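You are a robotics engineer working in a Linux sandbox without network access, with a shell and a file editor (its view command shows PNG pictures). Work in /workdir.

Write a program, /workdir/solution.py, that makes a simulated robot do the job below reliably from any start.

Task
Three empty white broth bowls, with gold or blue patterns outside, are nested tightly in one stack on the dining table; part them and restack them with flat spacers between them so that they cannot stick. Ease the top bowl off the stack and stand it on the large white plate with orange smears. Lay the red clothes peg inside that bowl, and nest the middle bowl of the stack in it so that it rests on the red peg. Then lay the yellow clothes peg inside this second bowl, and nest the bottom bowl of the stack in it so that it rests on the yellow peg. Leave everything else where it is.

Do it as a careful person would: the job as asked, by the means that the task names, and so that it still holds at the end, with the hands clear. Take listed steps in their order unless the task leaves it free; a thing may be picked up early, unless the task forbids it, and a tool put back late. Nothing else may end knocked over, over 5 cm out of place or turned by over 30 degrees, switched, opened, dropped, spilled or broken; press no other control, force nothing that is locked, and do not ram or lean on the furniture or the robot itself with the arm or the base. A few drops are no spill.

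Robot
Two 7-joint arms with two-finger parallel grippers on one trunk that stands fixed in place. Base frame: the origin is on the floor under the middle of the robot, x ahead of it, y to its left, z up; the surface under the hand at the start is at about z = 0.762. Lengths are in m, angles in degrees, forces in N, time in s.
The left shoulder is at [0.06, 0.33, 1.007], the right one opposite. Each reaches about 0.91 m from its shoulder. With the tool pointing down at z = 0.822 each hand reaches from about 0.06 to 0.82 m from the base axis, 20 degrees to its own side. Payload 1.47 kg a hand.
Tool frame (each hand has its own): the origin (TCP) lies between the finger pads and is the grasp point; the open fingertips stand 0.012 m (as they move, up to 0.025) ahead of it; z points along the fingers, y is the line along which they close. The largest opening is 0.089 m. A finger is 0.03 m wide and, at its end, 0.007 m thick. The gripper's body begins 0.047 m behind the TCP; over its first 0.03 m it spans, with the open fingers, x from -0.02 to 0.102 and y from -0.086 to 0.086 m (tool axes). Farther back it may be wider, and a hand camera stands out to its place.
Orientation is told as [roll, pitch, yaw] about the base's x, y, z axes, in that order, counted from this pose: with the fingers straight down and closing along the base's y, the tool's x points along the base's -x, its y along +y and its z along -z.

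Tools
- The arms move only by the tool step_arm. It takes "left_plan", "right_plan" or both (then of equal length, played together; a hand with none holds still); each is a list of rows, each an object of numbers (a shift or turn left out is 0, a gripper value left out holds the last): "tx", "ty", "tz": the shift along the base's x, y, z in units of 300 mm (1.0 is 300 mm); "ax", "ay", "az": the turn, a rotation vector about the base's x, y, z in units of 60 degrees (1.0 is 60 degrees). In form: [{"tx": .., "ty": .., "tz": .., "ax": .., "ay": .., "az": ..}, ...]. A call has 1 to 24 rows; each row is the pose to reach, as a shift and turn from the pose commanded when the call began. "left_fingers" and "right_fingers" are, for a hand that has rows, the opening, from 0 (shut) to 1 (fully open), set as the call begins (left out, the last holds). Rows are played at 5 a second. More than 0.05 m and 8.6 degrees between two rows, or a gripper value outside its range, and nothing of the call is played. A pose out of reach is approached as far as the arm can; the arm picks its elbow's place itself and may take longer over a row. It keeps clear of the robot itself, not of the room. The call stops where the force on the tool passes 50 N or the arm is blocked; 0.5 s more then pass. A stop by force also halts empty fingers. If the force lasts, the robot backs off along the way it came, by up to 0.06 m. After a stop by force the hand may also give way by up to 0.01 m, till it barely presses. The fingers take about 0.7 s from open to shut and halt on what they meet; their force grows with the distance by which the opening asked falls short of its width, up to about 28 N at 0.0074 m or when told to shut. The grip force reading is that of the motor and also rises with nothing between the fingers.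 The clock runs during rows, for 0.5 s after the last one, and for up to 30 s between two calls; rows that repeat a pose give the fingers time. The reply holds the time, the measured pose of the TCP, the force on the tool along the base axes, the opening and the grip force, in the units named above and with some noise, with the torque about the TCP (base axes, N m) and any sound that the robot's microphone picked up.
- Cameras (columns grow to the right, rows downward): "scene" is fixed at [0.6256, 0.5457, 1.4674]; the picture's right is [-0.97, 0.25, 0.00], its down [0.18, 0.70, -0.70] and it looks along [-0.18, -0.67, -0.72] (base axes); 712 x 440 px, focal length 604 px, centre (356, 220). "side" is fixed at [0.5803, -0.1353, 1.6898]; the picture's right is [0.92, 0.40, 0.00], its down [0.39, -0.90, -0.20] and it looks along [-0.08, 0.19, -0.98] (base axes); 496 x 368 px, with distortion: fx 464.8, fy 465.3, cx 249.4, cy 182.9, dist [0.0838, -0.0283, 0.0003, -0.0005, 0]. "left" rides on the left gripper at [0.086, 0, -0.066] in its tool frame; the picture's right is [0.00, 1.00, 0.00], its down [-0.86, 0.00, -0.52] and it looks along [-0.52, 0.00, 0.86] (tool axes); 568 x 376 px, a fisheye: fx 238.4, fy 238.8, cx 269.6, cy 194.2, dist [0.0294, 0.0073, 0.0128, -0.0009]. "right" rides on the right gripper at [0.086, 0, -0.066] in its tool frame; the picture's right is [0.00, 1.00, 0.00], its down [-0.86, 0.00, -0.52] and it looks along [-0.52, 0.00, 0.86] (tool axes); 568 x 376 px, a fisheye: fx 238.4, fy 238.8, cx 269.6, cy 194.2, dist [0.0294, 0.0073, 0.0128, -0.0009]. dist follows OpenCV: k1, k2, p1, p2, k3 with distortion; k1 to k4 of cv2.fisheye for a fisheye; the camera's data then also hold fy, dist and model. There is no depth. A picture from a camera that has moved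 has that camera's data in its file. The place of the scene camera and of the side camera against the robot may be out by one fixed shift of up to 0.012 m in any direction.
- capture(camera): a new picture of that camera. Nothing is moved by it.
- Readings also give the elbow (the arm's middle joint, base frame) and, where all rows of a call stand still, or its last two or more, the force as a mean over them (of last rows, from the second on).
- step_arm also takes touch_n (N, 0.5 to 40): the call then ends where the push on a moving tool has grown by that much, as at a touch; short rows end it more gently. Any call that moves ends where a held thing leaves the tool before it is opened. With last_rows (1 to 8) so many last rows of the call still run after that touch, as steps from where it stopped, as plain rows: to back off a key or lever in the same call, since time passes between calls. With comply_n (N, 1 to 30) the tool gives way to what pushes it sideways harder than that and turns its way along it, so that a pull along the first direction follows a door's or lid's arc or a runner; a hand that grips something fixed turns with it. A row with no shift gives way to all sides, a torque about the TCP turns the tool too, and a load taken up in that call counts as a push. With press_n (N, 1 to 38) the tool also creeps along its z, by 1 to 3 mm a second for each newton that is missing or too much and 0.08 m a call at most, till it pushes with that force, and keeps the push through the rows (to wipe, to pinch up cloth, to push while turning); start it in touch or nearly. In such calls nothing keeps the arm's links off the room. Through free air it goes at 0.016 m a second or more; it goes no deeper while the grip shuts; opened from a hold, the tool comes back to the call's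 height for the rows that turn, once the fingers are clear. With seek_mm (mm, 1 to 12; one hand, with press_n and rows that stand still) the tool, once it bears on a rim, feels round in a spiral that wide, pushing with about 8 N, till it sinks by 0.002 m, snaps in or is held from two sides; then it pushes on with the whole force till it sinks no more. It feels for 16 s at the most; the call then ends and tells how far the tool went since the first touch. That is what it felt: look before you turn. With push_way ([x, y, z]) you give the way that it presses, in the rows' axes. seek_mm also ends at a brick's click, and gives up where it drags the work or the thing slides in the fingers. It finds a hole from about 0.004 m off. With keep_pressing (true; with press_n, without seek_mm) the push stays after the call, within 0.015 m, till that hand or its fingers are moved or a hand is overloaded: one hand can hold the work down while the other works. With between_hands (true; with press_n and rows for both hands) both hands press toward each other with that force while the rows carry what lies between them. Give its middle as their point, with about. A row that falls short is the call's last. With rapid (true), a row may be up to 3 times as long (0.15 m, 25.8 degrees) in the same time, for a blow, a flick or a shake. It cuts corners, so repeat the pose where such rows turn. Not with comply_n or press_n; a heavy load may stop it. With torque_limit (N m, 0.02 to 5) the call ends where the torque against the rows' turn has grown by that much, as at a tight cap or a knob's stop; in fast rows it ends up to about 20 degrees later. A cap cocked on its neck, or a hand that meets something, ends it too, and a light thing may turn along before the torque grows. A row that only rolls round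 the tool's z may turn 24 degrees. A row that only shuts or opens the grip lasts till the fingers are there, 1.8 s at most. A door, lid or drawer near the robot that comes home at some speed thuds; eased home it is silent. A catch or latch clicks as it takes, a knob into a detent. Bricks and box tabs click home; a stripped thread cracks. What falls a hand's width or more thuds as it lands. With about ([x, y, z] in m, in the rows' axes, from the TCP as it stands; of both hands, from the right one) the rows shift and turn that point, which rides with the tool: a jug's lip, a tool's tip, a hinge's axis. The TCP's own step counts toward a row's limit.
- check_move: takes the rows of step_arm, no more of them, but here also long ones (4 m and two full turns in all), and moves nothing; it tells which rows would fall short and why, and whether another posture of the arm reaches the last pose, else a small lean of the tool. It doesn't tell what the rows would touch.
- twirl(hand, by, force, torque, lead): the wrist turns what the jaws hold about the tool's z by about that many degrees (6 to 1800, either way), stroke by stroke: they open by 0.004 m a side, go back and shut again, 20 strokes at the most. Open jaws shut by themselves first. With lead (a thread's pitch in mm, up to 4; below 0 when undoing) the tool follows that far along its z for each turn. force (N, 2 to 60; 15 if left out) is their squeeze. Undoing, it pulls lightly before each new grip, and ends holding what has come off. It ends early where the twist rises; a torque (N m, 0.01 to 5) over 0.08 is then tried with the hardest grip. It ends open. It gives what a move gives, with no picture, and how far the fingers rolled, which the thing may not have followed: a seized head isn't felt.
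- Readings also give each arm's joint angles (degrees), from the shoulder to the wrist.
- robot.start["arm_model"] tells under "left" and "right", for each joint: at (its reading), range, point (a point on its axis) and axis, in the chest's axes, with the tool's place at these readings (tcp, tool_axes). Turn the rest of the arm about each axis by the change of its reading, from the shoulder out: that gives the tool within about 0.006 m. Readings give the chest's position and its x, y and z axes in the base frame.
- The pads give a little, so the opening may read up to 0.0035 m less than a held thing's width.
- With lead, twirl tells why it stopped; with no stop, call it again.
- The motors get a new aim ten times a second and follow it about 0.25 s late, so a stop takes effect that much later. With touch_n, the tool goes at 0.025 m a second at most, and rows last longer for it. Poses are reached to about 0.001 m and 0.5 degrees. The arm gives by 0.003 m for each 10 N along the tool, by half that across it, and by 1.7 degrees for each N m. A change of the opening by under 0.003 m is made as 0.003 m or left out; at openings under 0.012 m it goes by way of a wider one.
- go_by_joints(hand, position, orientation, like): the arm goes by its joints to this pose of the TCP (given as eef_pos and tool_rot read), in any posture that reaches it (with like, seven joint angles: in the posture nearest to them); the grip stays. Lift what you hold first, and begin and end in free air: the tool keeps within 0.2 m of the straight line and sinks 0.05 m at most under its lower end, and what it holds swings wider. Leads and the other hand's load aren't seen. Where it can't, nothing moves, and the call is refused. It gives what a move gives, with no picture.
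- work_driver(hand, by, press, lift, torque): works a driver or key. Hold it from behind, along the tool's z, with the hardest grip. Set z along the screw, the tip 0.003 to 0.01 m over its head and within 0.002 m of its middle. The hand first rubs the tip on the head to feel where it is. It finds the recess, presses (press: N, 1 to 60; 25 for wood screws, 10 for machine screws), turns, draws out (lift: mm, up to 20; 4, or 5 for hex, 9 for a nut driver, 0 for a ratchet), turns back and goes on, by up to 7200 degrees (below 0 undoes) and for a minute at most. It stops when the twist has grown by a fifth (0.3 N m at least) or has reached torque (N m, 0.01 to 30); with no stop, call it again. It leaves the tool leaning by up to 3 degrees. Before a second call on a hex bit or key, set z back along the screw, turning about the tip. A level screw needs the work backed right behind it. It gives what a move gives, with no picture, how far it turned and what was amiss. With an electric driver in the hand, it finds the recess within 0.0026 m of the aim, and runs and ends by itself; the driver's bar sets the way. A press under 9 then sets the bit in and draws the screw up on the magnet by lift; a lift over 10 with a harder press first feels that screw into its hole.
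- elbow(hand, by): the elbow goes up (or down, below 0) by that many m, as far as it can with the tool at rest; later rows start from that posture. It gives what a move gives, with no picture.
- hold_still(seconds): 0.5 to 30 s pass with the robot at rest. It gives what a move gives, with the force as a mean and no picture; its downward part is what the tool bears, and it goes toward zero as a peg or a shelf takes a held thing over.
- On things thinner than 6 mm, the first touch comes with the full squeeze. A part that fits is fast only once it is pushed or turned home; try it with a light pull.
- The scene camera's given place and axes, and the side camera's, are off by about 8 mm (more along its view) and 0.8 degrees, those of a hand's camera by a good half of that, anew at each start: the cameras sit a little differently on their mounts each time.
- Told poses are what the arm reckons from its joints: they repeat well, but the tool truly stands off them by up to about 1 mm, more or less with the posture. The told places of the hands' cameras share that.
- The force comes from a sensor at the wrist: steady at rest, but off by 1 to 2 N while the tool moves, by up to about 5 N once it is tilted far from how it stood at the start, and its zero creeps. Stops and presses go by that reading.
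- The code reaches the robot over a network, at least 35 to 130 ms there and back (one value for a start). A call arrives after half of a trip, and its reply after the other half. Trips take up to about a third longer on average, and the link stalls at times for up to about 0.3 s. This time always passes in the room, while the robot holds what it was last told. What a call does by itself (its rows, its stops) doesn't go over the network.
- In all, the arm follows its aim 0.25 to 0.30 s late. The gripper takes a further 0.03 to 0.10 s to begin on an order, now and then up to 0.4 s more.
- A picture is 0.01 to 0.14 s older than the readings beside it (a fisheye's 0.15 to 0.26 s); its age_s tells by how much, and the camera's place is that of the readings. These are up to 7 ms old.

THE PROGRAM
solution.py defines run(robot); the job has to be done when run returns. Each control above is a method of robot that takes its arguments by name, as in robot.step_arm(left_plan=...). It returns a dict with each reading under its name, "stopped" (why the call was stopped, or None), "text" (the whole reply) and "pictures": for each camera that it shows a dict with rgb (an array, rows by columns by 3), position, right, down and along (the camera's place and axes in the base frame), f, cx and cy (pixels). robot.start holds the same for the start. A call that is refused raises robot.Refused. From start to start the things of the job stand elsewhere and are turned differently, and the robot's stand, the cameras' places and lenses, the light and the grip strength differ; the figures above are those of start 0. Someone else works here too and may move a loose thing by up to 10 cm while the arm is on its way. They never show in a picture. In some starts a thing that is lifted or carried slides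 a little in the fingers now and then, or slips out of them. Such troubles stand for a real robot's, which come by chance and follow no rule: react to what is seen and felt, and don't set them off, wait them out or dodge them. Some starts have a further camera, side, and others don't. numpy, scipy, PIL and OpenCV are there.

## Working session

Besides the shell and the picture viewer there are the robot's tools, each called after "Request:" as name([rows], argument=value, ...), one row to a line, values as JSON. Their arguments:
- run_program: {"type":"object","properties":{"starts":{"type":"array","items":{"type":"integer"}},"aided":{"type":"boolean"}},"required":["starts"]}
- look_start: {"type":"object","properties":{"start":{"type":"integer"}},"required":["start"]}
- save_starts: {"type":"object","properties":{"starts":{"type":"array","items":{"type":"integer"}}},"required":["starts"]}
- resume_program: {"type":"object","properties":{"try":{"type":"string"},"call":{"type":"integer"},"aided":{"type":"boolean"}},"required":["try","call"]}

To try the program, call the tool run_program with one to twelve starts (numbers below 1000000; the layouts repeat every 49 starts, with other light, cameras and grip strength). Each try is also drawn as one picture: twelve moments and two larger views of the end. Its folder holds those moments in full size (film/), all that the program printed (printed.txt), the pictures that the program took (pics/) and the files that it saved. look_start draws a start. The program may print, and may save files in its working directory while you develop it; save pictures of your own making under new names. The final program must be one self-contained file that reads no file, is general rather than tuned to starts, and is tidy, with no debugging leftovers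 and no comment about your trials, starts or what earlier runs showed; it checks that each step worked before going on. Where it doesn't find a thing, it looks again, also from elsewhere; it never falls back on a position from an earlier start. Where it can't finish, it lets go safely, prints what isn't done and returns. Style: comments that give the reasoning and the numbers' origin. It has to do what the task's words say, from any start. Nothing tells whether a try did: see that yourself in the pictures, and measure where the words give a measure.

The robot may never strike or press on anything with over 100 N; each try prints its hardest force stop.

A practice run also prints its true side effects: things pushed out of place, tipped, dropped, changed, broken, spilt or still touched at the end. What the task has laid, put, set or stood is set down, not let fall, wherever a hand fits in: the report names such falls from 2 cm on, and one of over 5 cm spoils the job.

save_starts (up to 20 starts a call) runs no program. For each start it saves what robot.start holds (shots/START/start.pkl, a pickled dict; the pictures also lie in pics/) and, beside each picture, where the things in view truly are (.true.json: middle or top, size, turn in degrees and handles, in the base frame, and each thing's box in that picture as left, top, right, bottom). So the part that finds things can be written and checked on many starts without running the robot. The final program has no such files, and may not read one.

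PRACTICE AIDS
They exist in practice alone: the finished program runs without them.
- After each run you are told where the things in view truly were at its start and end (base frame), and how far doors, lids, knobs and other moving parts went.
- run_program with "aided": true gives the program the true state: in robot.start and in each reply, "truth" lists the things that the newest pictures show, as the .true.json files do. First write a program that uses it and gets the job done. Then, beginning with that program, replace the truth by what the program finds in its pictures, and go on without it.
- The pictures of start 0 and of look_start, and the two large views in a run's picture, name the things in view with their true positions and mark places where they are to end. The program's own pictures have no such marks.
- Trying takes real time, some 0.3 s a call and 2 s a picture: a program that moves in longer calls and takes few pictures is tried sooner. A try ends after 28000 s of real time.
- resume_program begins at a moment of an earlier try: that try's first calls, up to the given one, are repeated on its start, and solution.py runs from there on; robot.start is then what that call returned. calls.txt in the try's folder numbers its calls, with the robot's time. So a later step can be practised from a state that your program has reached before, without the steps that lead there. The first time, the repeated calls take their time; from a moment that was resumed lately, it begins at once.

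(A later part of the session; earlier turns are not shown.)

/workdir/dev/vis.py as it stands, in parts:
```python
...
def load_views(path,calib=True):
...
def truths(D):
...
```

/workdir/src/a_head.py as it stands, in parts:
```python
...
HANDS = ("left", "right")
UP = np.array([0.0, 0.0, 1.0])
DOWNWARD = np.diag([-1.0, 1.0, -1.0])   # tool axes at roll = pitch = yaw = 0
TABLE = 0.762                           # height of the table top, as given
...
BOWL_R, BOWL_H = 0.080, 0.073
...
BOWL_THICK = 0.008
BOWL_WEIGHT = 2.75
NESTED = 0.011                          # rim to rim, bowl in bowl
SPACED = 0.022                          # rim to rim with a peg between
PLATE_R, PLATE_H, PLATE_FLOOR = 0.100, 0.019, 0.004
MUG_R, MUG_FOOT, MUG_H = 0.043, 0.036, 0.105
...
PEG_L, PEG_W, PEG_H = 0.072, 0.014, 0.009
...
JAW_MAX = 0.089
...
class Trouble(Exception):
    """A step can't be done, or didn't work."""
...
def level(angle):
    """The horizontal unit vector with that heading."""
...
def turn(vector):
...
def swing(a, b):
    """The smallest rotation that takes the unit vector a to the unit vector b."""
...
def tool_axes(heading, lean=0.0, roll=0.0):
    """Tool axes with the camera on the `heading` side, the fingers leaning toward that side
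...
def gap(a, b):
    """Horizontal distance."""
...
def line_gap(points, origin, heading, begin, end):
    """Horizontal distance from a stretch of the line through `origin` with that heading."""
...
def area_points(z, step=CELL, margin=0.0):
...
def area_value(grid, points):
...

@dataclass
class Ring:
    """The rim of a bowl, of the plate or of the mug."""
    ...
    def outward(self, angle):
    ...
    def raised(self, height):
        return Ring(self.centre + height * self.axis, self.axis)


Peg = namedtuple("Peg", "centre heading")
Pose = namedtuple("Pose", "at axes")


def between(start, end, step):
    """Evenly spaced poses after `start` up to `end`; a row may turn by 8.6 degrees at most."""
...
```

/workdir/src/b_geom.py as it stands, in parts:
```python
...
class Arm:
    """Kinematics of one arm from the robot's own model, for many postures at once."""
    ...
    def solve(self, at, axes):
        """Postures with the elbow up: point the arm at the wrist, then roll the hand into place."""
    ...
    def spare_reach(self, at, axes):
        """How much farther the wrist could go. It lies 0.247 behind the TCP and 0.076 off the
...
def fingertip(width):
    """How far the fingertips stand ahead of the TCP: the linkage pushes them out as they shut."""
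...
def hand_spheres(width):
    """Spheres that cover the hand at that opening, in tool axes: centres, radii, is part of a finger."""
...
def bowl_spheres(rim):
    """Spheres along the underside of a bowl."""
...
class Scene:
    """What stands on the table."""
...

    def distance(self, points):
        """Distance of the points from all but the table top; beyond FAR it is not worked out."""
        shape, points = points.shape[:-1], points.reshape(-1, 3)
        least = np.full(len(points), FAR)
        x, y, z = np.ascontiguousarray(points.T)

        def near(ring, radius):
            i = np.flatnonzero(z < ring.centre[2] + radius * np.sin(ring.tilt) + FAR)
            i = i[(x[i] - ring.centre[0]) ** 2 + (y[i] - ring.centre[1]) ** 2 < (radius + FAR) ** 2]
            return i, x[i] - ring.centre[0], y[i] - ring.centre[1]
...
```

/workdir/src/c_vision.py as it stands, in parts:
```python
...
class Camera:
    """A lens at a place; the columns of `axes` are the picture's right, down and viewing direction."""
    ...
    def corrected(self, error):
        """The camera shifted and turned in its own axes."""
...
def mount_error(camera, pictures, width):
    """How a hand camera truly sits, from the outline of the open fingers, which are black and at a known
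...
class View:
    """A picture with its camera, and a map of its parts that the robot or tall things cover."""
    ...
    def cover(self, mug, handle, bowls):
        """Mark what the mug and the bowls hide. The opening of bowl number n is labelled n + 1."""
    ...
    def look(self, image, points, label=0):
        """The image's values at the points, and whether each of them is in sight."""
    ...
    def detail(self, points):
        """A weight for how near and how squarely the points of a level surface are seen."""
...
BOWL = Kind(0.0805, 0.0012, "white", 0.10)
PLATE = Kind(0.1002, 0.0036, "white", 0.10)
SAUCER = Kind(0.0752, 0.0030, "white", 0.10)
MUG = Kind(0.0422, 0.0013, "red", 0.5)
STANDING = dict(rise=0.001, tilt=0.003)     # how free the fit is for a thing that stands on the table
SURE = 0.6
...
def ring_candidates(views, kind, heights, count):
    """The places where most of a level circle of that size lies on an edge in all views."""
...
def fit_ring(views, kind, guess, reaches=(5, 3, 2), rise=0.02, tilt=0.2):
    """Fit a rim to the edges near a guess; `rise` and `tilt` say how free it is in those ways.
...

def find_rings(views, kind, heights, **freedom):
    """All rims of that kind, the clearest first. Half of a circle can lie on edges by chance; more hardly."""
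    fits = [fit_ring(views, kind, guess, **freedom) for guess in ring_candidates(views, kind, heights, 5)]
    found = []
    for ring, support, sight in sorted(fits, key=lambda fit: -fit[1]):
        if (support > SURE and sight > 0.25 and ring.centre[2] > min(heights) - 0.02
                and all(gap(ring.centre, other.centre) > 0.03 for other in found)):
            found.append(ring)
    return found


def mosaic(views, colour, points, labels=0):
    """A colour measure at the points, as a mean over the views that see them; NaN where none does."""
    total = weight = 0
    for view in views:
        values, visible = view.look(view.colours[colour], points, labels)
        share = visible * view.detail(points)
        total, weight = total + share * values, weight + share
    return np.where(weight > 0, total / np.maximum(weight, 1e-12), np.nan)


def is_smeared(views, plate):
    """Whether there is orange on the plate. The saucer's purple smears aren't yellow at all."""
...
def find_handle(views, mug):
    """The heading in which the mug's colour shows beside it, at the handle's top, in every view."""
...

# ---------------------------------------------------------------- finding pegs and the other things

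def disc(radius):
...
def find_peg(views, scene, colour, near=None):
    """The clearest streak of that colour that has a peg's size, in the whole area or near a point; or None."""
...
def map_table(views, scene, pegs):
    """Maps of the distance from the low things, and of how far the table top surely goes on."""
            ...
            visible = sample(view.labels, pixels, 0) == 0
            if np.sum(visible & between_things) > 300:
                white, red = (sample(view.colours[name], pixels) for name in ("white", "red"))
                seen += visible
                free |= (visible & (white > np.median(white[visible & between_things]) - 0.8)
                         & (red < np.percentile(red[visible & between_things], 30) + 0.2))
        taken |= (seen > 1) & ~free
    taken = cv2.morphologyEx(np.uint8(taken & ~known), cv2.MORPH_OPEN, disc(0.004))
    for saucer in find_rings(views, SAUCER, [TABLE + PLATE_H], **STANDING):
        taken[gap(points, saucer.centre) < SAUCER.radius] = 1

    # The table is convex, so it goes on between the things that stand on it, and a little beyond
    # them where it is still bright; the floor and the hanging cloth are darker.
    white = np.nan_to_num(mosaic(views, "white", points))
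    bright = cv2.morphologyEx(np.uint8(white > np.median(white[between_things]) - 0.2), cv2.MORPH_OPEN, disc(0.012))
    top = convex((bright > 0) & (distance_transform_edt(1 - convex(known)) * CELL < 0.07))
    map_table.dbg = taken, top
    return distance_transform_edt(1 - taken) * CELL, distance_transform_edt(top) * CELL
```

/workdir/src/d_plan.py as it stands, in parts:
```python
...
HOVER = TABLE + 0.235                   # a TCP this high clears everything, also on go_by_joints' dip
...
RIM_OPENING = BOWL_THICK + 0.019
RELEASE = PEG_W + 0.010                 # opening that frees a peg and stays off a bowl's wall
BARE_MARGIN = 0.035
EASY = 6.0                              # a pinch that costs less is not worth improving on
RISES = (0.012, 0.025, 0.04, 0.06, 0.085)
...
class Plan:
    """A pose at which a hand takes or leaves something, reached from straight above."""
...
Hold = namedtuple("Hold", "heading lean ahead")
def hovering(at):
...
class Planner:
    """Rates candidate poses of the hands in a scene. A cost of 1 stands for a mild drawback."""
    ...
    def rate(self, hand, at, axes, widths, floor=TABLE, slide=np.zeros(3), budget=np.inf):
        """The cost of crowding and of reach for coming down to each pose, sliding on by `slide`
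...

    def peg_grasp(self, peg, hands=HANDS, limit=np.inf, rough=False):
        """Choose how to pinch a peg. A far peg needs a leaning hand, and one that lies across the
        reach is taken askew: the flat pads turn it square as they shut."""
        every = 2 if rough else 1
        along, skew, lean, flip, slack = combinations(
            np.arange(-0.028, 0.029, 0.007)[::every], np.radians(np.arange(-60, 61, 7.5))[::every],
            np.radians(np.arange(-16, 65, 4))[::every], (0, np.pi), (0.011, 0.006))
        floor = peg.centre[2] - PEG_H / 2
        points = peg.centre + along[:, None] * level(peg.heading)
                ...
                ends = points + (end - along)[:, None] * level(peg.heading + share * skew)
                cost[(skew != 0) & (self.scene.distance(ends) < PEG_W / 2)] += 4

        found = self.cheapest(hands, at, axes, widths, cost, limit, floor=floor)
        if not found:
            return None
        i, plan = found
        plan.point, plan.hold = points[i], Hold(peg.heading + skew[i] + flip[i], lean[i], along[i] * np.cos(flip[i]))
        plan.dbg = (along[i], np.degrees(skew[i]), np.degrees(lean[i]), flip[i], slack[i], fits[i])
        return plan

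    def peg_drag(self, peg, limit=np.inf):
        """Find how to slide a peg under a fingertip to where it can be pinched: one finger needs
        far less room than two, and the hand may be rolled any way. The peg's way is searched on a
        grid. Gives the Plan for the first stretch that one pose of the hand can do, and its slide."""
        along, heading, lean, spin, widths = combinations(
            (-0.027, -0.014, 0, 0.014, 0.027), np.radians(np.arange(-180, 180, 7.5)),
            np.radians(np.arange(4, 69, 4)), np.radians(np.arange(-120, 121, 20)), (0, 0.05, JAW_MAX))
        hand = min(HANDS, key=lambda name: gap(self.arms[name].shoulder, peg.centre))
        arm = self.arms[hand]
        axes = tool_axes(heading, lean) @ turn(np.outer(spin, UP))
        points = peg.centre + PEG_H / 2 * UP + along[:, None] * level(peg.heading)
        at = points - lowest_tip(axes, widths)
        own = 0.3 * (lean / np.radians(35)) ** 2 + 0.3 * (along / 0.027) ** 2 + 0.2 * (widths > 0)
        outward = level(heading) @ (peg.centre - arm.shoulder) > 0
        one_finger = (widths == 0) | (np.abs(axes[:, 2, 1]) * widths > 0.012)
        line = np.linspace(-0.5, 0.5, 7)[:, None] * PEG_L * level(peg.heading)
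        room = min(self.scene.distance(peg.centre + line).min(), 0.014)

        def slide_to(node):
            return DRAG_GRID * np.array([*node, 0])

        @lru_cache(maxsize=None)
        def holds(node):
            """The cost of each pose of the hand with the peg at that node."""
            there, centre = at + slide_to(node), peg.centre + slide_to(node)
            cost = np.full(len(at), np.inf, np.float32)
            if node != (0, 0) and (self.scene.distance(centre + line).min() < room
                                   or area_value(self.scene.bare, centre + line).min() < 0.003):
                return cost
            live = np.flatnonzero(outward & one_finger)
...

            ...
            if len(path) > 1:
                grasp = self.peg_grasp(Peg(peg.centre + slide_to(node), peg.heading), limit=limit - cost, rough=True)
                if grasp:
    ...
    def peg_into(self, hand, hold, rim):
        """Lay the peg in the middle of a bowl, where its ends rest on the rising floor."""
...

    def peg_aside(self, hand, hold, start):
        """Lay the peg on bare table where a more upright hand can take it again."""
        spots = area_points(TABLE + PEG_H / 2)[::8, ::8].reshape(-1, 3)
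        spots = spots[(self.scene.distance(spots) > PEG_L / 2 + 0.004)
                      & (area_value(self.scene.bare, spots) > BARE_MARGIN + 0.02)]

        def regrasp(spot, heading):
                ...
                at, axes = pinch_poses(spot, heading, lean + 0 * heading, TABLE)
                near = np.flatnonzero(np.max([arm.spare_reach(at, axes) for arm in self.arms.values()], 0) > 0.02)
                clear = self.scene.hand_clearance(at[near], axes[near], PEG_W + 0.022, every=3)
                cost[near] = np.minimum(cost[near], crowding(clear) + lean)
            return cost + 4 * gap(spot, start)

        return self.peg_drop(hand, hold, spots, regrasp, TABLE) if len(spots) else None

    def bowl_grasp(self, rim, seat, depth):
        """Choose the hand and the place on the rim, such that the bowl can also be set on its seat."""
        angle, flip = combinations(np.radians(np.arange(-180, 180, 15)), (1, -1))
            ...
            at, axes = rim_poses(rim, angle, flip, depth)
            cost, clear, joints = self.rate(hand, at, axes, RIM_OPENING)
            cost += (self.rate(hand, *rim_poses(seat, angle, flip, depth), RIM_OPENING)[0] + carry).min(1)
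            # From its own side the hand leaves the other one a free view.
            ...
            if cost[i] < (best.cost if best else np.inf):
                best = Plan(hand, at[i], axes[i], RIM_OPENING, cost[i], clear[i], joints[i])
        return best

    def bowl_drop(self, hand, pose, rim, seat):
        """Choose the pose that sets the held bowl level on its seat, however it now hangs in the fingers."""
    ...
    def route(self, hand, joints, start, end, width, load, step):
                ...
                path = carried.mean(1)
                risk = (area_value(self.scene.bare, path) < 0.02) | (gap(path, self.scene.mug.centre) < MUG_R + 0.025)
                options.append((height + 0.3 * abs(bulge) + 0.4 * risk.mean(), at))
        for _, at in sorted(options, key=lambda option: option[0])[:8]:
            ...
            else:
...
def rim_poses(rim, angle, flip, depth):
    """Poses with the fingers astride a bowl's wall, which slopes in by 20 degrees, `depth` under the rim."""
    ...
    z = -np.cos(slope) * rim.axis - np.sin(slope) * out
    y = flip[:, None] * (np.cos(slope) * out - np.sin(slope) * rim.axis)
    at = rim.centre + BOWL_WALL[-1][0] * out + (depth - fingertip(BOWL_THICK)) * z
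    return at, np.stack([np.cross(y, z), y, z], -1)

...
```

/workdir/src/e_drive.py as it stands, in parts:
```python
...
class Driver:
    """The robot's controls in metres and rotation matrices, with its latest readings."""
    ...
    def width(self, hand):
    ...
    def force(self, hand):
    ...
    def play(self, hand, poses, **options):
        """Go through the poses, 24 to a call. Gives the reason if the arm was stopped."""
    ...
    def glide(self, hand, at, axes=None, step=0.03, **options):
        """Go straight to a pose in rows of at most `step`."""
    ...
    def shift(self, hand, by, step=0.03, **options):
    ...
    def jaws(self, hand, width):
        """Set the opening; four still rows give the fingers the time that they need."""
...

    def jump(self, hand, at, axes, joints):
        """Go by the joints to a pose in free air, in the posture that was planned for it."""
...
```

View /tmp/m.png

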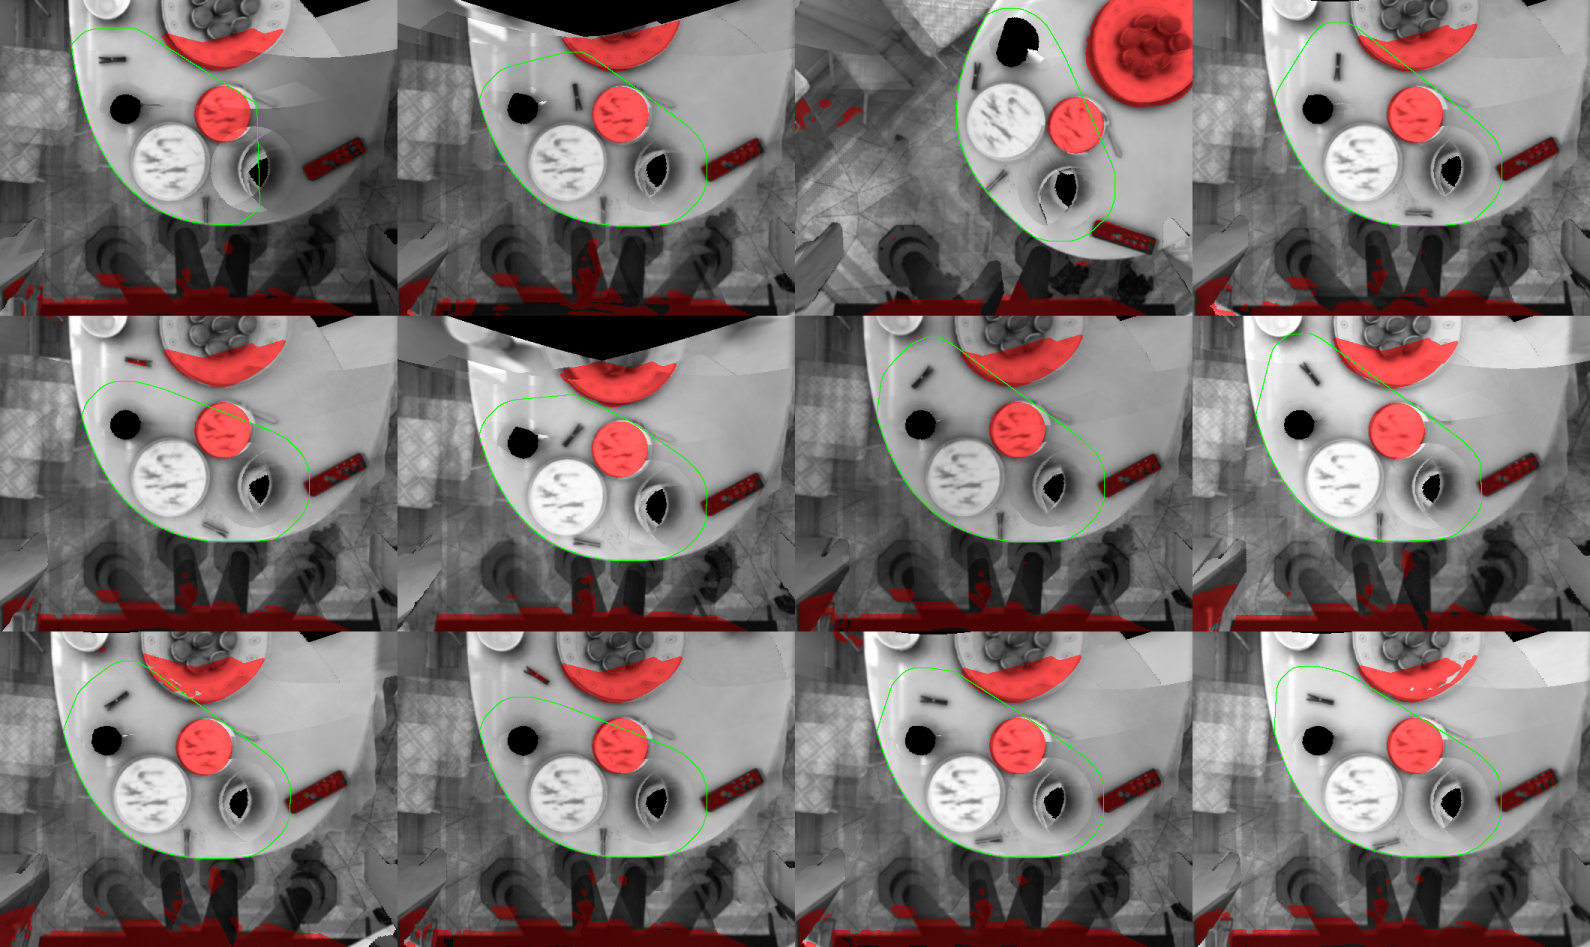

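```bash
cd /workdir && python - <<'E'
s=open('/workdir/src/c_vision.py').read()

# --- scatter search and iterative bowl finding
old=s[s.index("def find_rings("):s.index("def mosaic(")]
new='''def rough_ring(views, guess, pivot, shift, tilt):
    """Search a bowl's rim farther from a guess than a fit can reach: try many shifts, and
    tilts about the pivot, then ever smaller ones round the best."""
    random, best = np.random.default_rng(0), guess
    for share in (1, 0.5, 0.25, 0.12):
        trials = random.normal(size=(1500, 6)) * share * np.repeat([shift, tilt], 3)
        trials[0] = 0
        rotations = turn(trials[:, 3:])
        centres = pivot + rotations @ (best.centre - pivot) + trials[:, :3]
        out = best.outward(np.linspace(0, 2 * np.pi, 36, endpoint=False)) @ rotations.transpose(0, 2, 1)
        score = 0
        for view in views:
            inner, outer = (view.look(view.colours["white"], centres[:, None] + (BOWL.radius + side) * out)
                            for side in np.array([-1, 1]) * (0.0015 + 0.003 * share))
            falls = np.clip((inner[0] - outer[0]) / BOWL.fall, -0.5, 1)
            score = score + view.detail(guess.centre) ** 0.25 * np.sum(falls * inner[1] * outer[1], 1)
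        best = Ring(centres[score.argmax()], rotations[score.argmax()] @ best.axis)
    return best


def find_standing(views, kind, height):
    """The clearest rim of that kind and height on the table, or None."""
    fits = [fit_ring(views, kind, guess, **STANDING) for guess in ring_candidates(views, kind, [TABLE + height], 3)]
    ring, support, sight = max(fits, key=lambda fit: fit[1] * min(fit[2], 0.25))
    return Ring(np.r_[ring.centre[:2], TABLE + height]) if support > SURE and sight > 0.2 else None


def find_bowls(views, mug, handle):
    """The top rims of all bowls, also of one that has slipped and leans on something. Each rim
    that is found is marked in the views, so that one partly behind it is judged by the rest."""
    guesses = ring_candidates(views, BOWL, np.arange(BOWL_H, BOWL_H + 0.065, NESTED / 2) + TABLE, 5)
    found = []
    while guesses:
        fits = [fit_ring(views, BOWL, guess) for guess in guesses]
        if max(fit[1] for fit in fits) < SURE:
            fits = [fit_ring(views, BOWL, rough_ring(views, guess, guess.centre, 0.008, 0.2)) for guess in guesses[:2]]
        fits = [(support, ring) for ring, support, sight in fits
                if support > SURE and sight > 0.3 and ring.centre[2] > TABLE + BOWL_H - 0.012]
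        if not fits:
            break
        found.append(max(fits, key=lambda fit: fit[0])[1])
        guesses = [guess for guess in guesses if gap(guess.centre, found[-1].centre) > 0.04]
        for view in views:
            view.cover(mug, handle, found)
    return tuple(found)


'''
s=s.replace(old,new)
s=s.replace('''    for saucer in find_rings(views, SAUCER, [TABLE + PLATE_H], **STANDING):
        taken''','''    saucer = find_standing(views, SAUCER, PLATE_H)
    if saucer:
        taken''')
s=s.replace('''def mosaic(views, colour, points, labels=0):
    """A colour measure at the points, as a mean over the views that see them; NaN where none does."""
    total = weight = 0
    for view in views:
        values, visible = view.look(view.colours[colour], points, labels)
        share = visible * view.detail(points)
        total, weight = total + share * values, weight + share
''','''def mosaic(views, colour, points, labels=0, reference=None):
    """A colour measure at the points, as a mean over the views that see them; NaN where none does.
    With a reference, each view's values are counted from its median over that part of the points."""
    total = weight = 0
    for view in views:
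        values, visible = view.look(view.colours[colour], points, labels)
        if reference is not None and np.any(visible & reference):
            values -= np.median(values[visible & reference])
        share = visible * view.detail(points)
        total, weight = total + share * values, weight + share
''')
s=s.replace('''    white = np.nan_to_num(mosaic(views, "white", points))
    bright = cv2.morphologyEx(np.uint8(white > np.median(white[between_things]) - 0.2), cv2.MORPH_OPEN, disc(0.012))
''','''    bright = np.uint8(mosaic(views, "white", points, reference=between_things) > -0.2)
    bright = cv2.morphologyEx(bright, cv2.MORPH_OPEN, disc(0.012))
''')
s=s.replace('''# ---------------------------------------------------------------- finding pegs and''','''def find_scene(views):
    """The mug, the bowls and the plate; tall things first, since they hide parts of the lower ones."""
    for view in views:
        view.cover(None, 0, ())
    mug = find_standing(views, MUG, MUG_H)
    handle = find_handle(views, mug) if mug else 0.0
    for view in views:
        view.cover(mug, handle, ())
    bowls = find_bowls(views, mug, handle)
    return Scene(find_standing(views, PLATE, PLATE_H), mug, handle, bowls=bowls)


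# ---------------------------------------------------------------- finding pegs and''')
open('/workdir/src/c_vision.py','w').write(s)

s=open('/workdir/src/b_geom.py').read()
s=s.replace('''    def distance(self, points):
        """Distance of the points from all''','''    def without(self, *rims):
        return replace(self, bowls=tuple(bowl for bowl in self.bowls if all(bowl is not rim for rim in rims)))

    def with_peg(self, peg):
        distance = line_gap(area_points(TABLE), peg.centre, peg.heading, -PEG_L / 2, PEG_L / 2) - PEG_W / 2
        return replace(self, low=np.minimum(self.low, distance))

    def distance(self, points):
        """Distance of the points from all''')
open('/workdir/src/b_geom.py','w').write(s)

s=open('/workdir/src/a_head.py').read()
s=s.replace('''        return Ring(self.centre + height * self.axis, self.axis)
''','''        return Ring(self.centre + height * self.axis, self.axis)

    def carried(self, start, end):
        """The rim after it has ridden with the tool from one pose to another."""
        rotation = end.axes @ start.axes.T
        return Ring(end.at + rotation @ (self.centre - start.at), rotation @ self.axis)
''').replace("@dataclass\nclass Ring:","@dataclass(eq=False)\nclass Ring:")
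open('/workdir/src/a_head.py','w').write(s)

s=open('/workdir/src/e_drive.py').read()
s=s[:s.index("    def jump(")]+'''    def jump(self, hand, at, axes, joints=None):
        """Go by the joints to a pose in free air, in the posture that was planned for it."""
        if joints is None:
            joints = self.arms[hand].solve(at[None], axes[None])[0][0]
        angles = Rotation.from_matrix(axes @ DOWNWARD).as_euler("xyz", degrees=True)
        try:
            self.now = self.robot.go_by_joints(hand=hand, position=at.tolist(), orientation=angles.tolist(),
                                               like=np.degrees(joints).tolist())
        except self.robot.Refused:
            self.glide(hand, at, axes)
        self.expect(hand, at, 0.02)

    def expect(self, hand, at, within=0.004):
        if self.now["stopped"] or np.linalg.norm(self.pose(hand).at - at) > within:
            raise Trouble(f"the {hand} hand didn't get where it was sent ({self.now['stopped'] or 'out of reach'})")

    def creep(self, hand, at, axes=None):
        """Go slowly to a pose near things, ready to stop at a touch. The force reading is off by
        up to 2 N on the move, so a touch is told from 4 N on."""
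        self.glide(hand, at, axes, step=0.02, touch_n=4)
        self.expect(hand, at)

    def touch_down(self, hand, height, force):
        """Go down in short rows till the touch that is due at that height; gives how much higher it came."""
        at = self.pose(hand).at
        touched = self.glide(hand, np.r_[at[:2], height - 0.007], step=0.002, touch_n=force)
        return self.pose(hand).at[2] - height if touched else -np.inf

    def rise(self, hand):
        self.glide(hand, hovering(self.pose(hand).at), step=0.02)

    def spheres(self):
        """Spheres that cover both arms and hands as they stand."""
        parts = []
        for hand in HANDS:
            (at, axes), (centres, radii, _) = self.pose(hand), hand_spheres(round(self.width(hand), 3))
            arm_centres, arm_radii = self.arms[hand].spheres(self.joints(hand)[None])
            parts += [(at + centres @ axes.T, radii), (arm_centres[0], arm_radii)]
        return [np.concatenate(part) for part in zip(*parts)]


# Viewpoints: the TCP's place, and the lean and roll of the hand in degrees. A hand waits at its
# own side, from where it overlooks the other's work; the tours see all that the hands can reach.
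WAITING = {"left": (0.50, 0.37, 1.08, 33, 25), "right": (0.50, -0.37, 1.08, 33, -25)}
TOURS = ({"left": ((0.53, 0.13, 1.03, 14, 0), (0.73, 0.22, 1.03, 25, 0)),
          "right": ((0.52, -0.12, 1.03, 14, 0), (0.73, -0.01, 1.03, 25, 0))},
         {"left": ((0.36, 0.14, 1.06, 14, 0), (0.62, 0.03, 1.10, 25, 0), (0.72, 0.33, 1.05, 28, 0)),
          "right": ((0.36, -0.14, 1.06, 14, 0), (0.68, -0.22, 1.06, 25, 0))})


class Eyes:
    """The two hand cameras."""

    def __init__(self, driver):
        self.driver, self.errors = driver, {}

    def shoot(self, hand):
        self.driver.rest()              # a picture is up to 0.26 s old, so stand still for longer than that
        picture = self.driver.robot.capture(camera=hand)["pictures"][hand]
        axes = Rotation.from_matrix(np.transpose([picture[name] for name in ("right", "down", "along")])).as_matrix()
        return picture["rgb"], Camera(picture, np.array(picture["position"], float), axes), self.driver.spheres()

    def view(self, hand, shot=None):
        rgb, camera, spheres = shot or self.shoot(hand)
        return View(rgb, camera.corrected(self.errors[hand]), spheres)

    def go(self, hand, viewpoint):
        at, axes = np.array(viewpoint[:3]), tool_axes(0.0, *np.radians(viewpoint[3:]))
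        if np.linalg.norm(self.driver.pose(hand).at - at) > 0.005:
            self.driver.jump(hand, at, axes)

    def withdraw(self, hand):
        """Take an empty hand straight up out of the work, open it and send it to wait."""
        if self.driver.pose(hand).at[2] < HOVER - 0.005:
            self.driver.rise(hand)
        if self.driver.width(hand) < JAW_MAX - 0.003:
            self.driver.jaws(hand, JAW_MAX)
        self.go(hand, WAITING[hand])

    def tour(self, viewpoints):
        """Views from the viewpoints and from where the hands wait. A hand's first tour also shows how its camera sits."""
        for hand in HANDS:
            self.withdraw(hand)
        views = []
        for hand in HANDS:
            shots = []
            for viewpoint in (*viewpoints[hand], WAITING[hand]):
                self.go(hand, viewpoint)
                shots.append(self.shoot(hand))
            if hand not in self.errors:
                (at, axes), camera = self.driver.pose(hand), shots[-1][1]
                self.errors[hand] = mount_error(Camera(camera.lens, (camera.at - at) @ axes, axes.T @ camera.axes),
                                                [shot[0] for shot in shots], self.driver.width(hand))
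            views += [self.view(hand, shot) for shot in shots]
        return views
'''
open('/workdir/src/e_drive.py','w').write(s)

s=open('/workdir/src/d_plan.py').read()
s=s.replace('''        plan.dbg = (along[i], np.degrees(skew[i]), np.degrees(lean[i]), flip[i], slack[i], fits[i])
''','''        plan.dbg = (along[i], np.degrees(skew[i]), np.degrees(lean[i]), flip[i], slack[i], fits[i])
''')
s=s.replace("    def peg_drag(self, peg, limit=np.inf):","    def peg_drag(self, peg, hands, limit=np.inf):")
s=s.replace('''grasp = self.peg_grasp(Peg(peg.centre + slide_to(node), peg.heading), limit=limit - cost, rough=True)''','''grasp = self.peg_grasp(Peg(peg.centre + slide_to(node), peg.heading), hands, limit - cost, rough=True)''')
s=s.replace("def peg_grasp(self, peg, hands=HANDS, limit","def peg_grasp(self, peg, hands, limit")
s=s.replace("or area_value(self.scene.bare, centre + line).min() < 0.003):","or area_value(self.scene.bare, centre + line).min() < edge):")
s=s.replace('''        room = min(self.scene.distance(peg.centre + line).min(), 0.014)
''','''        room = min(self.scene.distance(peg.centre + line).min(), 0.014)
        edge = min(area_value(self.scene.bare, peg.centre + line).min(), 0.015)
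''')
s=s.replace('''    def peg_aside(self, hand, hold, start):
        """Lay the peg on bare table where a more upright hand can take it again."""''','''    def peg_aside(self, hand, hold, start, takers):
        """Lay the peg on bare table where one of the takers can take it again, more upright."""''')
s=s.replace("(area_value(self.scene.bare, spots) > BARE_MARGIN + 0.02)]","(area_value(self.scene.bare, spots) > 0.025)]")
s=s.replace("near = np.flatnonzero(np.max([arm.spare_reach(at, axes) for arm in self.arms.values()], 0) > 0.02)","near = np.flatnonzero(np.max([self.arms[name].spare_reach(at, axes) for name in takers], 0) > 0.02)")
s=s.replace('''            return cost + 4 * gap(spot, start)
''','''            edge = np.min([area_value(self.scene.bare, spot + end * level(heading)) for end in (-PEG_L / 2, PEG_L / 2)], 0)
            return cost + 4 * gap(spot, start) + (np.maximum(0.025 - edge, 0) / 0.012) ** 2
''')
s=s.replace("BARE_MARGIN = 0.035\n","")
s=s.replace('''    def bowl_grasp(self, rim, seat, depth):
        """Choose the hand and the place on the rim, such that the bowl can also be set on its seat."""''','''    def bowl_grasp(self, rim, seat, depth, under):
        """Choose the hand and the place on the rim, such that the bowl can also be set on its seat.
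        The fingers are meant to come close to the rim that they take, and to the one `under` the seat."""
        taking, setting = (Planner(self.arms, scene) for scene in (self.scene.without(rim), self.scene.without(rim, under)))''')
s=s.replace("cost, clear, joints = self.rate(hand, at, axes, RIM_OPENING)","cost, clear, joints = taking.rate(hand, at, axes, RIM_OPENING)")
s=s.replace("cost += (self.rate(hand, *rim_poses(seat","cost += (setting.rate(hand, *rim_poses(seat")
s=s.replace("best = Plan(hand, at[i], axes[i], RIM_OPENING, cost[i], clear[i], joints[i])","best = Plan(hand, at[i], axes[i], RIM_OPENING, cost[i], clear[i], joints[i], hold=(angle[i], flip[i], depth))")
s=s.replace('''                risk = (area_value(self.scene.bare, path) < 0.02) | (gap(path, self.scene.mug.centre) < MUG_R + 0.025)
''','''                risk = area_value(self.scene.bare, path) < 0.02
                if self.scene.mug:
                    risk |= gap(path, self.scene.mug.centre) < MUG_R + 0.025
''')
s=s.replace('''    y = flip[:, None] * (np.cos(slope)''','''    y = np.asarray(flip)[..., None] * (np.cos(slope)''')
s=s.replace("    return at, np.stack([np.cross(y, z), y, z], -1)","    return Pose(at, np.stack([np.cross(y, z), y, z], -1))")
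open('/workdir/src/d_plan.py','w').write(s)
E
cat > src/f_job.py <<'E'


# ---------------------------------------------------------------- the job

PEGS = ("red", "yellow")
STEPS = ("stand the top bowl on the plate", "lay the red peg in the first bowl",
         "nest the middle bowl on the red peg", "lay the yellow peg in the second bowl",
         "nest the bottom bowl on the yellow peg")
ROUNDS = 30                             # looks at the table: five steps, a few slides of a peg, and mishaps


def nested_count(rim):
    """How many bowls are nested on the table under a rim of that height."""
    return 1 + int(round((rim.centre[2] - TABLE - BOWL_H) / NESTED))


def stack_rim(centre, count):
    return Ring(np.r_[centre[:2], TABLE + BOWL_H + (count - 1) * NESTED])


def seat_on(plate, under):
    """Where the next bowl's rim belongs: over the plate, or over the rim of the bowl with the peg."""
    return Ring(under.centre + SPACED * UP if under else plate.centre + (PLATE_FLOOR + BOWL_H - PLATE_H) * UP)


def is_seated(rim, plate, under):
    """Without the peg a rim would be 0.011 lower; a peg on its narrow side lifts it by 0.005 more."""
    off = rim.centre - seat_on(plate, under).centre
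    if under:
        return np.hypot(*off[:2]) < 0.012 and -0.0055 < off[2] < 0.009 and rim.tilt < np.radians(8)
    return np.hypot(*off[:2]) < 0.025 and abs(off[2]) < 0.005 and rim.tilt < np.radians(4)


class Job:
    """Works from what the table shows: each round looks at it afresh and does the step that is due,
    so a thing that was moved or has slipped is simply found and taken again."""

    def __init__(self, robot):
        self.driver = Driver(robot)
        self.eyes = Eyes(self.driver)
        self.pile = []                  # rims of the bowls that are seated on the plate, the lowest first
        self.stack = None               # top rim of the stack as it was last seen standing
        self.strangers = []             # other rims of a bowl's size that were there from the start
        self.step = 0                   # index in STEPS of what is due

    def advance(self):
        """Look, from more viewpoints if something is missing, and do what is due. False when nothing is."""
        views = []
        for viewpoints in TOURS:
            views += self.eyes.tour(viewpoints)
            try:
                action = self.due(views, insist=viewpoints is not TOURS[-1])
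                break
            except Trouble:
                if viewpoints is TOURS[-1]:
                    raise
        if action:
            action()
        return bool(action)

    def due(self, views, insist):
        scene = find_scene(views)
        if not scene.plate or not (scene.bowls and gap(scene.bowls[0].centre, scene.plate.centre) < PLATE_R
                                   or self.pile or is_smeared(views, scene.plate)):
            raise Trouble("the plate isn't in sight")
        if insist and not scene.mug:
            raise Trouble("the mug, which the hands have to avoid, isn't in sight")
        bowl = self.sort_bowls(scene)
        count = len(self.pile)
        if count == 3:
            self.step = len(STEPS)
            return None

        pegs = {colour: find_peg(views, scene, colour) for colour in PEGS[max(count - 1, 0):]}
        scene.low, scene.bare = map_table(views, scene, [peg for peg in pegs.values() if peg])
        top = self.pile[-1] if count else None
        if top and top not in scene.bowls:          # a slipped bowl lies on it
            scene.bowls += (top,)
        elif top:
            peg = pegs.pop(PEGS[count - 1])
            self.step = 2 * count - 1
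            if not peg:
                raise Trouble(f"the {PEGS[count - 1]} peg isn't in sight")
            if gap(peg.centre, top.centre) > 0.012:
                for other in filter(None, pegs.values()):
                    scene = scene.with_peg(other)
                return lambda: self.move_peg(scene, peg, top)
        self.step = 2 * count
        return lambda: self.move_bowl(scene, bowl, top)

    def sort_bowls(self, scene):
        """Bring the pile and the stack up to date with the rims that are seen; gives the next bowl's rim."""
        if not self.stack:
            stacks = [rim for rim in scene.bowls if nested_count(rim) == 3]
            if not stacks:
                raise Trouble("the stack of three bowls isn't in sight")
            self.stack = min(stacks, key=lambda rim: gap(rim.centre, scene.plate.centre))
            self.strangers = [rim for rim in scene.bowls if rim is not self.stack]
        loose = [rim for rim in scene.bowls if all(gap(rim.centre, other.centre) > 0.02 for other in self.strangers)]

        pile = []
        for rim in sorted((rim for rim in loose if gap(rim.centre, scene.plate.centre) < 0.06), key=lambda rim: rim.centre[2]):
            pile = [old for old in pile or self.pile if old.centre[2] < rim.centre[2] - 0.006]
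            known = self.pile[len(pile):]
            if (known and abs(rim.centre[2] - known[0].centre[2]) < 0.004 and gap(rim.centre, scene.plate.centre) < 0.035
                    or is_seated(rim, scene.plate, pile[-1] if pile else None)):
                pile.append(rim)
                loose.remove(rim)

        left, bowl = 3 - len(pile), None
        if left:
            loose.sort(key=lambda rim: gap(rim.centre, self.stack.centre))
            upright = bool(loose) and loose[0].tilt < np.radians(3) and gap(loose[0].centre, scene.plate.centre) > 0.11
            if loose and (left == 1 or nested_count(loose[0]) >= left):
                bowl = loose[0]
            elif len(loose) > 1:        # the stack is one short, so the other one is the bowl that slipped
                bowl = loose[1]
            else:
                raise Trouble("not all bowls are in sight, right side up")
            if upright and (left > 1 or nested_count(loose[0]) == 1):
                self.stack = loose[0]
        self.pile = pile
        return bowl

    # ------------------------------------------------------------ bowls

    def move_bowl(self, scene, rim, under):
        driver, seat = self.driver, seat_on(scene.plate, under)
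        standing = rim is self.stack
        below = nested_count(rim) - 1 if standing else 0

        # The next rim is 0.011 lower, and the fingertips have to stay above it.
        depth = 0.015 if standing and not below else 0.009
        plan = Planner(driver.arms, scene).bowl_grasp(rim, seat, depth, under)
        if not plan:
            raise Trouble("no hand can take the bowl and set it down")
        scene = scene.without(rim)
        held = self.take_bowl(plan, stack_rim(rim.centre, below + 1) if standing else rim, standing)
        rest = stack_rim(held.centre, below) if below else None
        scene.bowls += (rest,) * bool(rest)
        try:
            self.set_bowl(plan.hand, scene, held, seat, under)
        except Trouble:
            if self.holds(plan.hand):   # put it back, so that both hands are free to look
                rest = rest or next((bowl for bowl in scene.bowls if bowl is self.stack), None)
                home = rest.raised(NESTED) if rest else stack_rim(self.stack.centre, 1)
                self.set_bowl(plan.hand, scene, None, home, rest, strict=False)
            raise

    def holds(self, hand):
        return 0.004 < self.driver.width(hand) < PEG_W + 0.004

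    def take_bowl(self, plan, rim, standing):
        """Pinch the rim and ease the bowl up by 0.02. Gives its rim as it then hangs."""
        driver, hand = self.driver, plan.hand
        driver.jump(hand, hovering(plan.at), plan.axes, plan.joints)
        driver.jaws(hand, plan.width)
        driver.creep(hand, plan.at - 0.035 * plan.axes[:, 2])

        # Aim from just over the rim, and see once more from astride it that the bowl is still there.
        for reaches, leeway in (((9, 5, 3, 2), 0.010), ((5, 3, 2), 0.004)):
            seen, support, _ = fit_ring([self.eyes.view(hand)], BOWL, rim, reaches, *((0.002, 0.02) if standing else (0.005, 0.05)))
            if support < SURE or gap(seen.centre, rim.centre) > leeway:
                raise Trouble("the bowl is no longer where it was seen")
            rim = Ring(np.r_[seen.centre[:2], rim.centre[2]]) if standing else seen
            at, axes = rim_poses(rim, *plan.hold)
            if gap(at, driver.pose(hand).at) > 0.0015:
                if leeway > 0.005:
                    driver.creep(hand, at - 0.03 * axes[:, 2], axes)
                driver.creep(hand, at, axes)

        driver.rest()
        empty, grip = driver.force(hand)[2], driver.pose(hand)
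        driver.jaws(hand, 0)
        if not self.holds(hand) or driver.width(hand) > BOWL_THICK + 0.003:
            driver.jaws(hand, plan.width)
            raise Trouble("the fingers didn't shut on one rim")
        driver.shift(hand, 0.02 * rim.axis, step=0.003)
        driver.rest()
        if self.holds(hand) and empty - driver.force(hand)[2] > 1.6 * BOWL_WEIGHT:
            driver.touch_down(hand, grip.at[2], 2 * BOWL_WEIGHT)
            driver.jaws(hand, plan.width)
            raise Trouble("the next bowl came up with it")
        self.in_hand = grip, rim
        return rim

    def held_rim(self, hand, view=None):
        """Where the held bowl's rim is now; it may have slid in the fingers since it was last seen."""
        if not self.holds(hand):
            raise Trouble("the bowl slipped out of the fingers")
        view = view or self.eyes.view(hand)
        pose, (then, rim) = self.driver.pose(hand), self.in_hand
        guess = rim.carried(then, pose)
        rim, support, _ = fit_ring([view], BOWL, guess, (8, 5, 3, 2))
        if support < 0.8:
            rough = rough_ring([view], guess, pose.at + 0.02 * pose.axes[:, 2], 0.004, 0.15)
            rim, support, _ = max((rim, support, 0), fit_ring([view], BOWL, rough), key=lambda fit: fit[1])
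        rim = rim if support > SURE else guess
        self.in_hand = pose, rim
        return rim

    def set_bowl(self, hand, scene, held, seat, under, strict=True):
        """Carry the held bowl over and set it down. If strict, let go only where it sits as it should."""
        driver = self.driver
        rim, pose = self.held_rim(hand), driver.pose(hand)
        plan = Planner(driver.arms, scene.without(under)).bowl_drop(hand, pose, rim, seat)
        centres, radii = bowl_spheres(rim)
        self.carry(hand, scene, plan, ((centres - pose.at) @ pose.axes, radii), 0.015)

        view = self.eyes.view(hand)
        rim = self.held_rim(hand, view)
        if strict:
            seat = self.check_seat(hand, scene, under, rim, view)
        for height in (0.025, 0.007):
            pose, levelling = driver.pose(hand), swing(rim.axis, UP)
            at, axes = seat.centre + levelling @ (pose.at - rim.centre), levelling @ pose.axes
            driver.glide(hand, np.r_[at[:2], max(pose.at[2] + at[2] - pose.at[2] + rim.centre[2] - seat.centre[2], at[2] + height)], axes, step=0.005)
            driver.creep(hand, at + height * UP, axes)
            if height > 0.01:
                rim = self.held_rim(hand)
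        high = driver.touch_down(hand, at[2], BOWL_WEIGHT + 0.3)
        if not self.holds(hand):
            raise Trouble("the bowl slipped out of the fingers")
        if strict and not -0.0055 < high < 0.009:
            raise Trouble("the bowl didn't come to rest at the right height")
        driver.jaws(hand, RIM_OPENING)
        driver.shift(hand, -0.03 * axes[:, 2], step=0.01)

    def check_seat(self, hand, scene, under, held, view):
        """See from above, and from where the other hand waits, that the seat is still there."""
        views = [view, self.eyes.view(HANDS[hand == "left"])]
        for each in views:
            each.cover(scene.mug, scene.handle, (*scene.without(under).bowls, held))
        kind, ring = (BOWL, under) if under else (PLATE, scene.plate)
        seen, support, sight = fit_ring(views, kind, ring, **STANDING)
        if sight > 0.15 and (support < 0.5 or gap(seen.centre, ring.centre) > 0.006):
            raise Trouble("the bowl's seat is no longer where it was seen")
        ring = seen if sight > 0.15 else ring
        return seat_on(ring, None) if not under else seat_on(None, ring)

    def carry(self, hand, scene, plan, load, step):
        """Lift the load and take it to above the planned pose."""
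        driver = self.driver
        route = plan and Planner(driver.arms, scene).route(
            hand, driver.joints(hand), driver.pose(hand), Pose(plan.at, plan.axes), driver.width(hand), load, step)
        if not route:
            raise Trouble("there is no clear way for the load")
        for poses in (between(driver.pose(hand), route[0], step), route[1:]):
            driver.play(hand, poses)
            if not self.holds(hand):
                raise Trouble("the load slipped out of the fingers")
            driver.expect(hand, poses[-1].at, 0.006)

    # ------------------------------------------------------------ pegs

    def move_peg(self, scene, peg, bowl):
        """Bring the peg a stage nearer to lying in the bowl: slide it to where it can be pinched, set
        it aside where it can be pinched more upright, or lay it in."""
        planner = Planner(self.driver.arms, scene)
        lays = {hand: planner.peg_into(hand, Hold(0.0, 0.2, 0.0), bowl) for hand in HANDS}
        layers = [hand for hand, lay in lays.items() if lay and lay.cost < min(one.cost for one in lays.values() if one) + 1]
        if not layers:
            raise Trouble("no hand reaches into the bowl")
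        plan = planner.peg_grasp(peg, layers)
        if not plan or plan.cost > EASY:
            plan = planner.peg_grasp(peg, [hand for hand in HANDS if hand not in layers], plan.cost - 2 if plan else np.inf) or plan
        if not plan or plan.cost > EASY:
            drag = planner.peg_drag(peg, HANDS, plan.cost if plan else np.inf)
            if drag:
                return self.slide_peg(*drag)
        if not plan:
            raise Trouble("the peg is out of reach")

        lay = planner.peg_into(plan.hand, plan.hold, bowl)
        if not lay or lay.cost > (3 if abs(plan.hold.lean) > np.radians(26) else EASY):
            lay = planner.peg_aside(plan.hand, plan.hold, peg.centre, layers) or lay
        if not lay:
            raise Trouble("there is no place to lay the peg")
        grip = self.take_peg(plan)
        line = plan.point + (np.linspace(-0.5, 0.5, 7) * PEG_L - plan.hold.ahead)[:, None] * level(plan.hold.heading)
        load = (line - grip.at) @ grip.axes, np.full(len(line), 0.008)
        try:
            self.lay_peg(scene, lay, load, bowl)
        except Trouble:
            if self.holds(plan.hand):   # put it back, so that both hands are free to look
                self.lay_peg(scene, replace(plan, at=grip.at), load, None)
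            raise

    def feel_down(self, plan, height):
        """Bring the fingertips down on what is due at that height of the TCP. Gives the true height."""
        driver, hand = self.driver, plan.hand
        driver.jump(hand, hovering(plan.at), plan.axes, plan.joints)
        driver.jaws(hand, plan.width)
        driver.creep(hand, np.r_[plan.at[:2], height + 0.014])
        high = driver.touch_down(hand, height, 2)
        if abs(high) > 0.005:
            raise Trouble("the peg is no longer where it was seen")
        return height + high

    def slide_peg(self, plan, slide):
        self.feel_down(plan, plan.at[2])
        self.driver.shift(plan.hand, slide, step=0.005, press_n=3, push_way=[0, 0, -1])

    def take_peg(self, plan):
        """Feel for the surface beside the peg, then pinch it with the fingertips 0.001 over that."""
        driver, hand = self.driver, plan.hand
        advance = (fingertip(PEG_W) - fingertip(plan.width)) * -plan.axes[2, 2]
        driver.glide(hand, np.r_[plan.at[:2], self.feel_down(plan, plan.at[2] - advance) + advance + 0.001], plan.axes)
        driver.jaws(hand, 0)
        if not self.holds(hand):
            driver.jaws(hand, plan.width)
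            raise Trouble("the fingers didn't shut on the peg")
        return driver.pose(hand)

    def lay_peg(self, scene, plan, load, bowl):
        driver, hand = self.driver, plan.hand
        self.carry(hand, scene, plan, load, 0.025)
        if bowl and gap(plan.point, bowl.centre) < 0.01:
            views = [self.eyes.view(name) for name in HANDS]
            seen, support, sight = fit_ring(views, BOWL, bowl, **STANDING)
            if sight > 0.25 and (support < 0.5 or gap(seen.centre, bowl.centre) > 0.006):
                raise Trouble("the bowl is no longer where it was seen")
        driver.creep(hand, plan.at + 0.014 * UP, plan.axes)
        high = driver.touch_down(hand, plan.at[2], 1.5)
        if not self.holds(hand):
            raise Trouble("the peg slipped out of the fingers")
        if bowl and not -0.007 < high < 0.012:
            raise Trouble("the peg didn't come to rest at the right height")
        driver.jaws(hand, RELEASE)


def run(robot):
    job, mishaps = Job(robot), 0
    for _ in range(ROUNDS):
        try:
            if not job.advance():
                print("Done: the three bowls stand on the plate with a peg between each pair.")
                return
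            mishaps = 0
        except Trouble as trouble:
            print(f"While trying to {STEPS[job.step]}: {trouble}.")
            mishaps += 1
            if mishaps == 5:
                break
    for hand in HANDS:
        job.eyes.withdraw(hand)
    print("Not done: " + "; ".join(STEPS[job.step:]) + ".")
E
python dev/build.py && python - <<'E'
import sys; sys.path.insert(0,'dev')
from vis import *
for p in sorted(glob.glob('runs/012_*/views.pkl'))[::2]:
    V,err,D=load_views(p); S,P,M,a=truths(D); t=time.time()
    sc=find_scene(V); t1=time.time()-t
    G=[g for g in (find_peg(V,sc,c) for c in ('red','yellow')) if g]; sc.low,sc.bare=map_table(V,sc,G)
    arms={h:Arm(D['start'],h) for h in HANDS}; t=time.time()
    pl=Planner(arms,sc).bowl_grasp(sc.bowls[0],Ring(sc.plate.centre+0.058*UP),0.009,None)
    print(p[9:16],len(sc.bowls),1000*(sc.bowls[0].centre-S),f'{t1:.1f}s',pl.hand,round(pl.cost,2),round(pl.clearance,3),np.degrees(pl.hold[0]),pl.hold[1],np.degrees(pl.joints).round(),f'{time.time()-t:.1f}s')
E
```

```text
1617 lines
start1/ 1 [ 1.6  -0.65  0.91] 6.0s right 1.14 0.024 -90.0 1 [-2. 12.  9. 99. 19. 68. -0.] 0.4s
start22 1 [-1.05  0.27 -0.97] 5.6s right 1.03 0.024 -90.0 1 [ -5.   2.   8. 112.  21.  66.  -5.] 0.3s
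start27 2 [ 0.01 -0.44 -1.15] 6.5s right 1.14 0.024 -90.0 1 [-2. 12.  9. 99. 19. 68. -0.] 0.4s
start32 1 [ 0.16  0.36 -1.02] 6.0s right 1.14 0.024 -90.0 1 [ -2.  12.   9. 100.  19.  68.  -0.] 0.5s
start39 1 [-2.46 -0.27 -1.59] 6.8s right 1.18 0.024 -90.0 1 [ 3. 13.  9. 99. 19. 66.  5.] 0.5s
start46 1 [ 0.02 -0.25  0.03] 5.2s right 1.14 0.024 -90.0 1 [ -2.  12.   9. 100.  19.  67.  -1.] 0.3s
```

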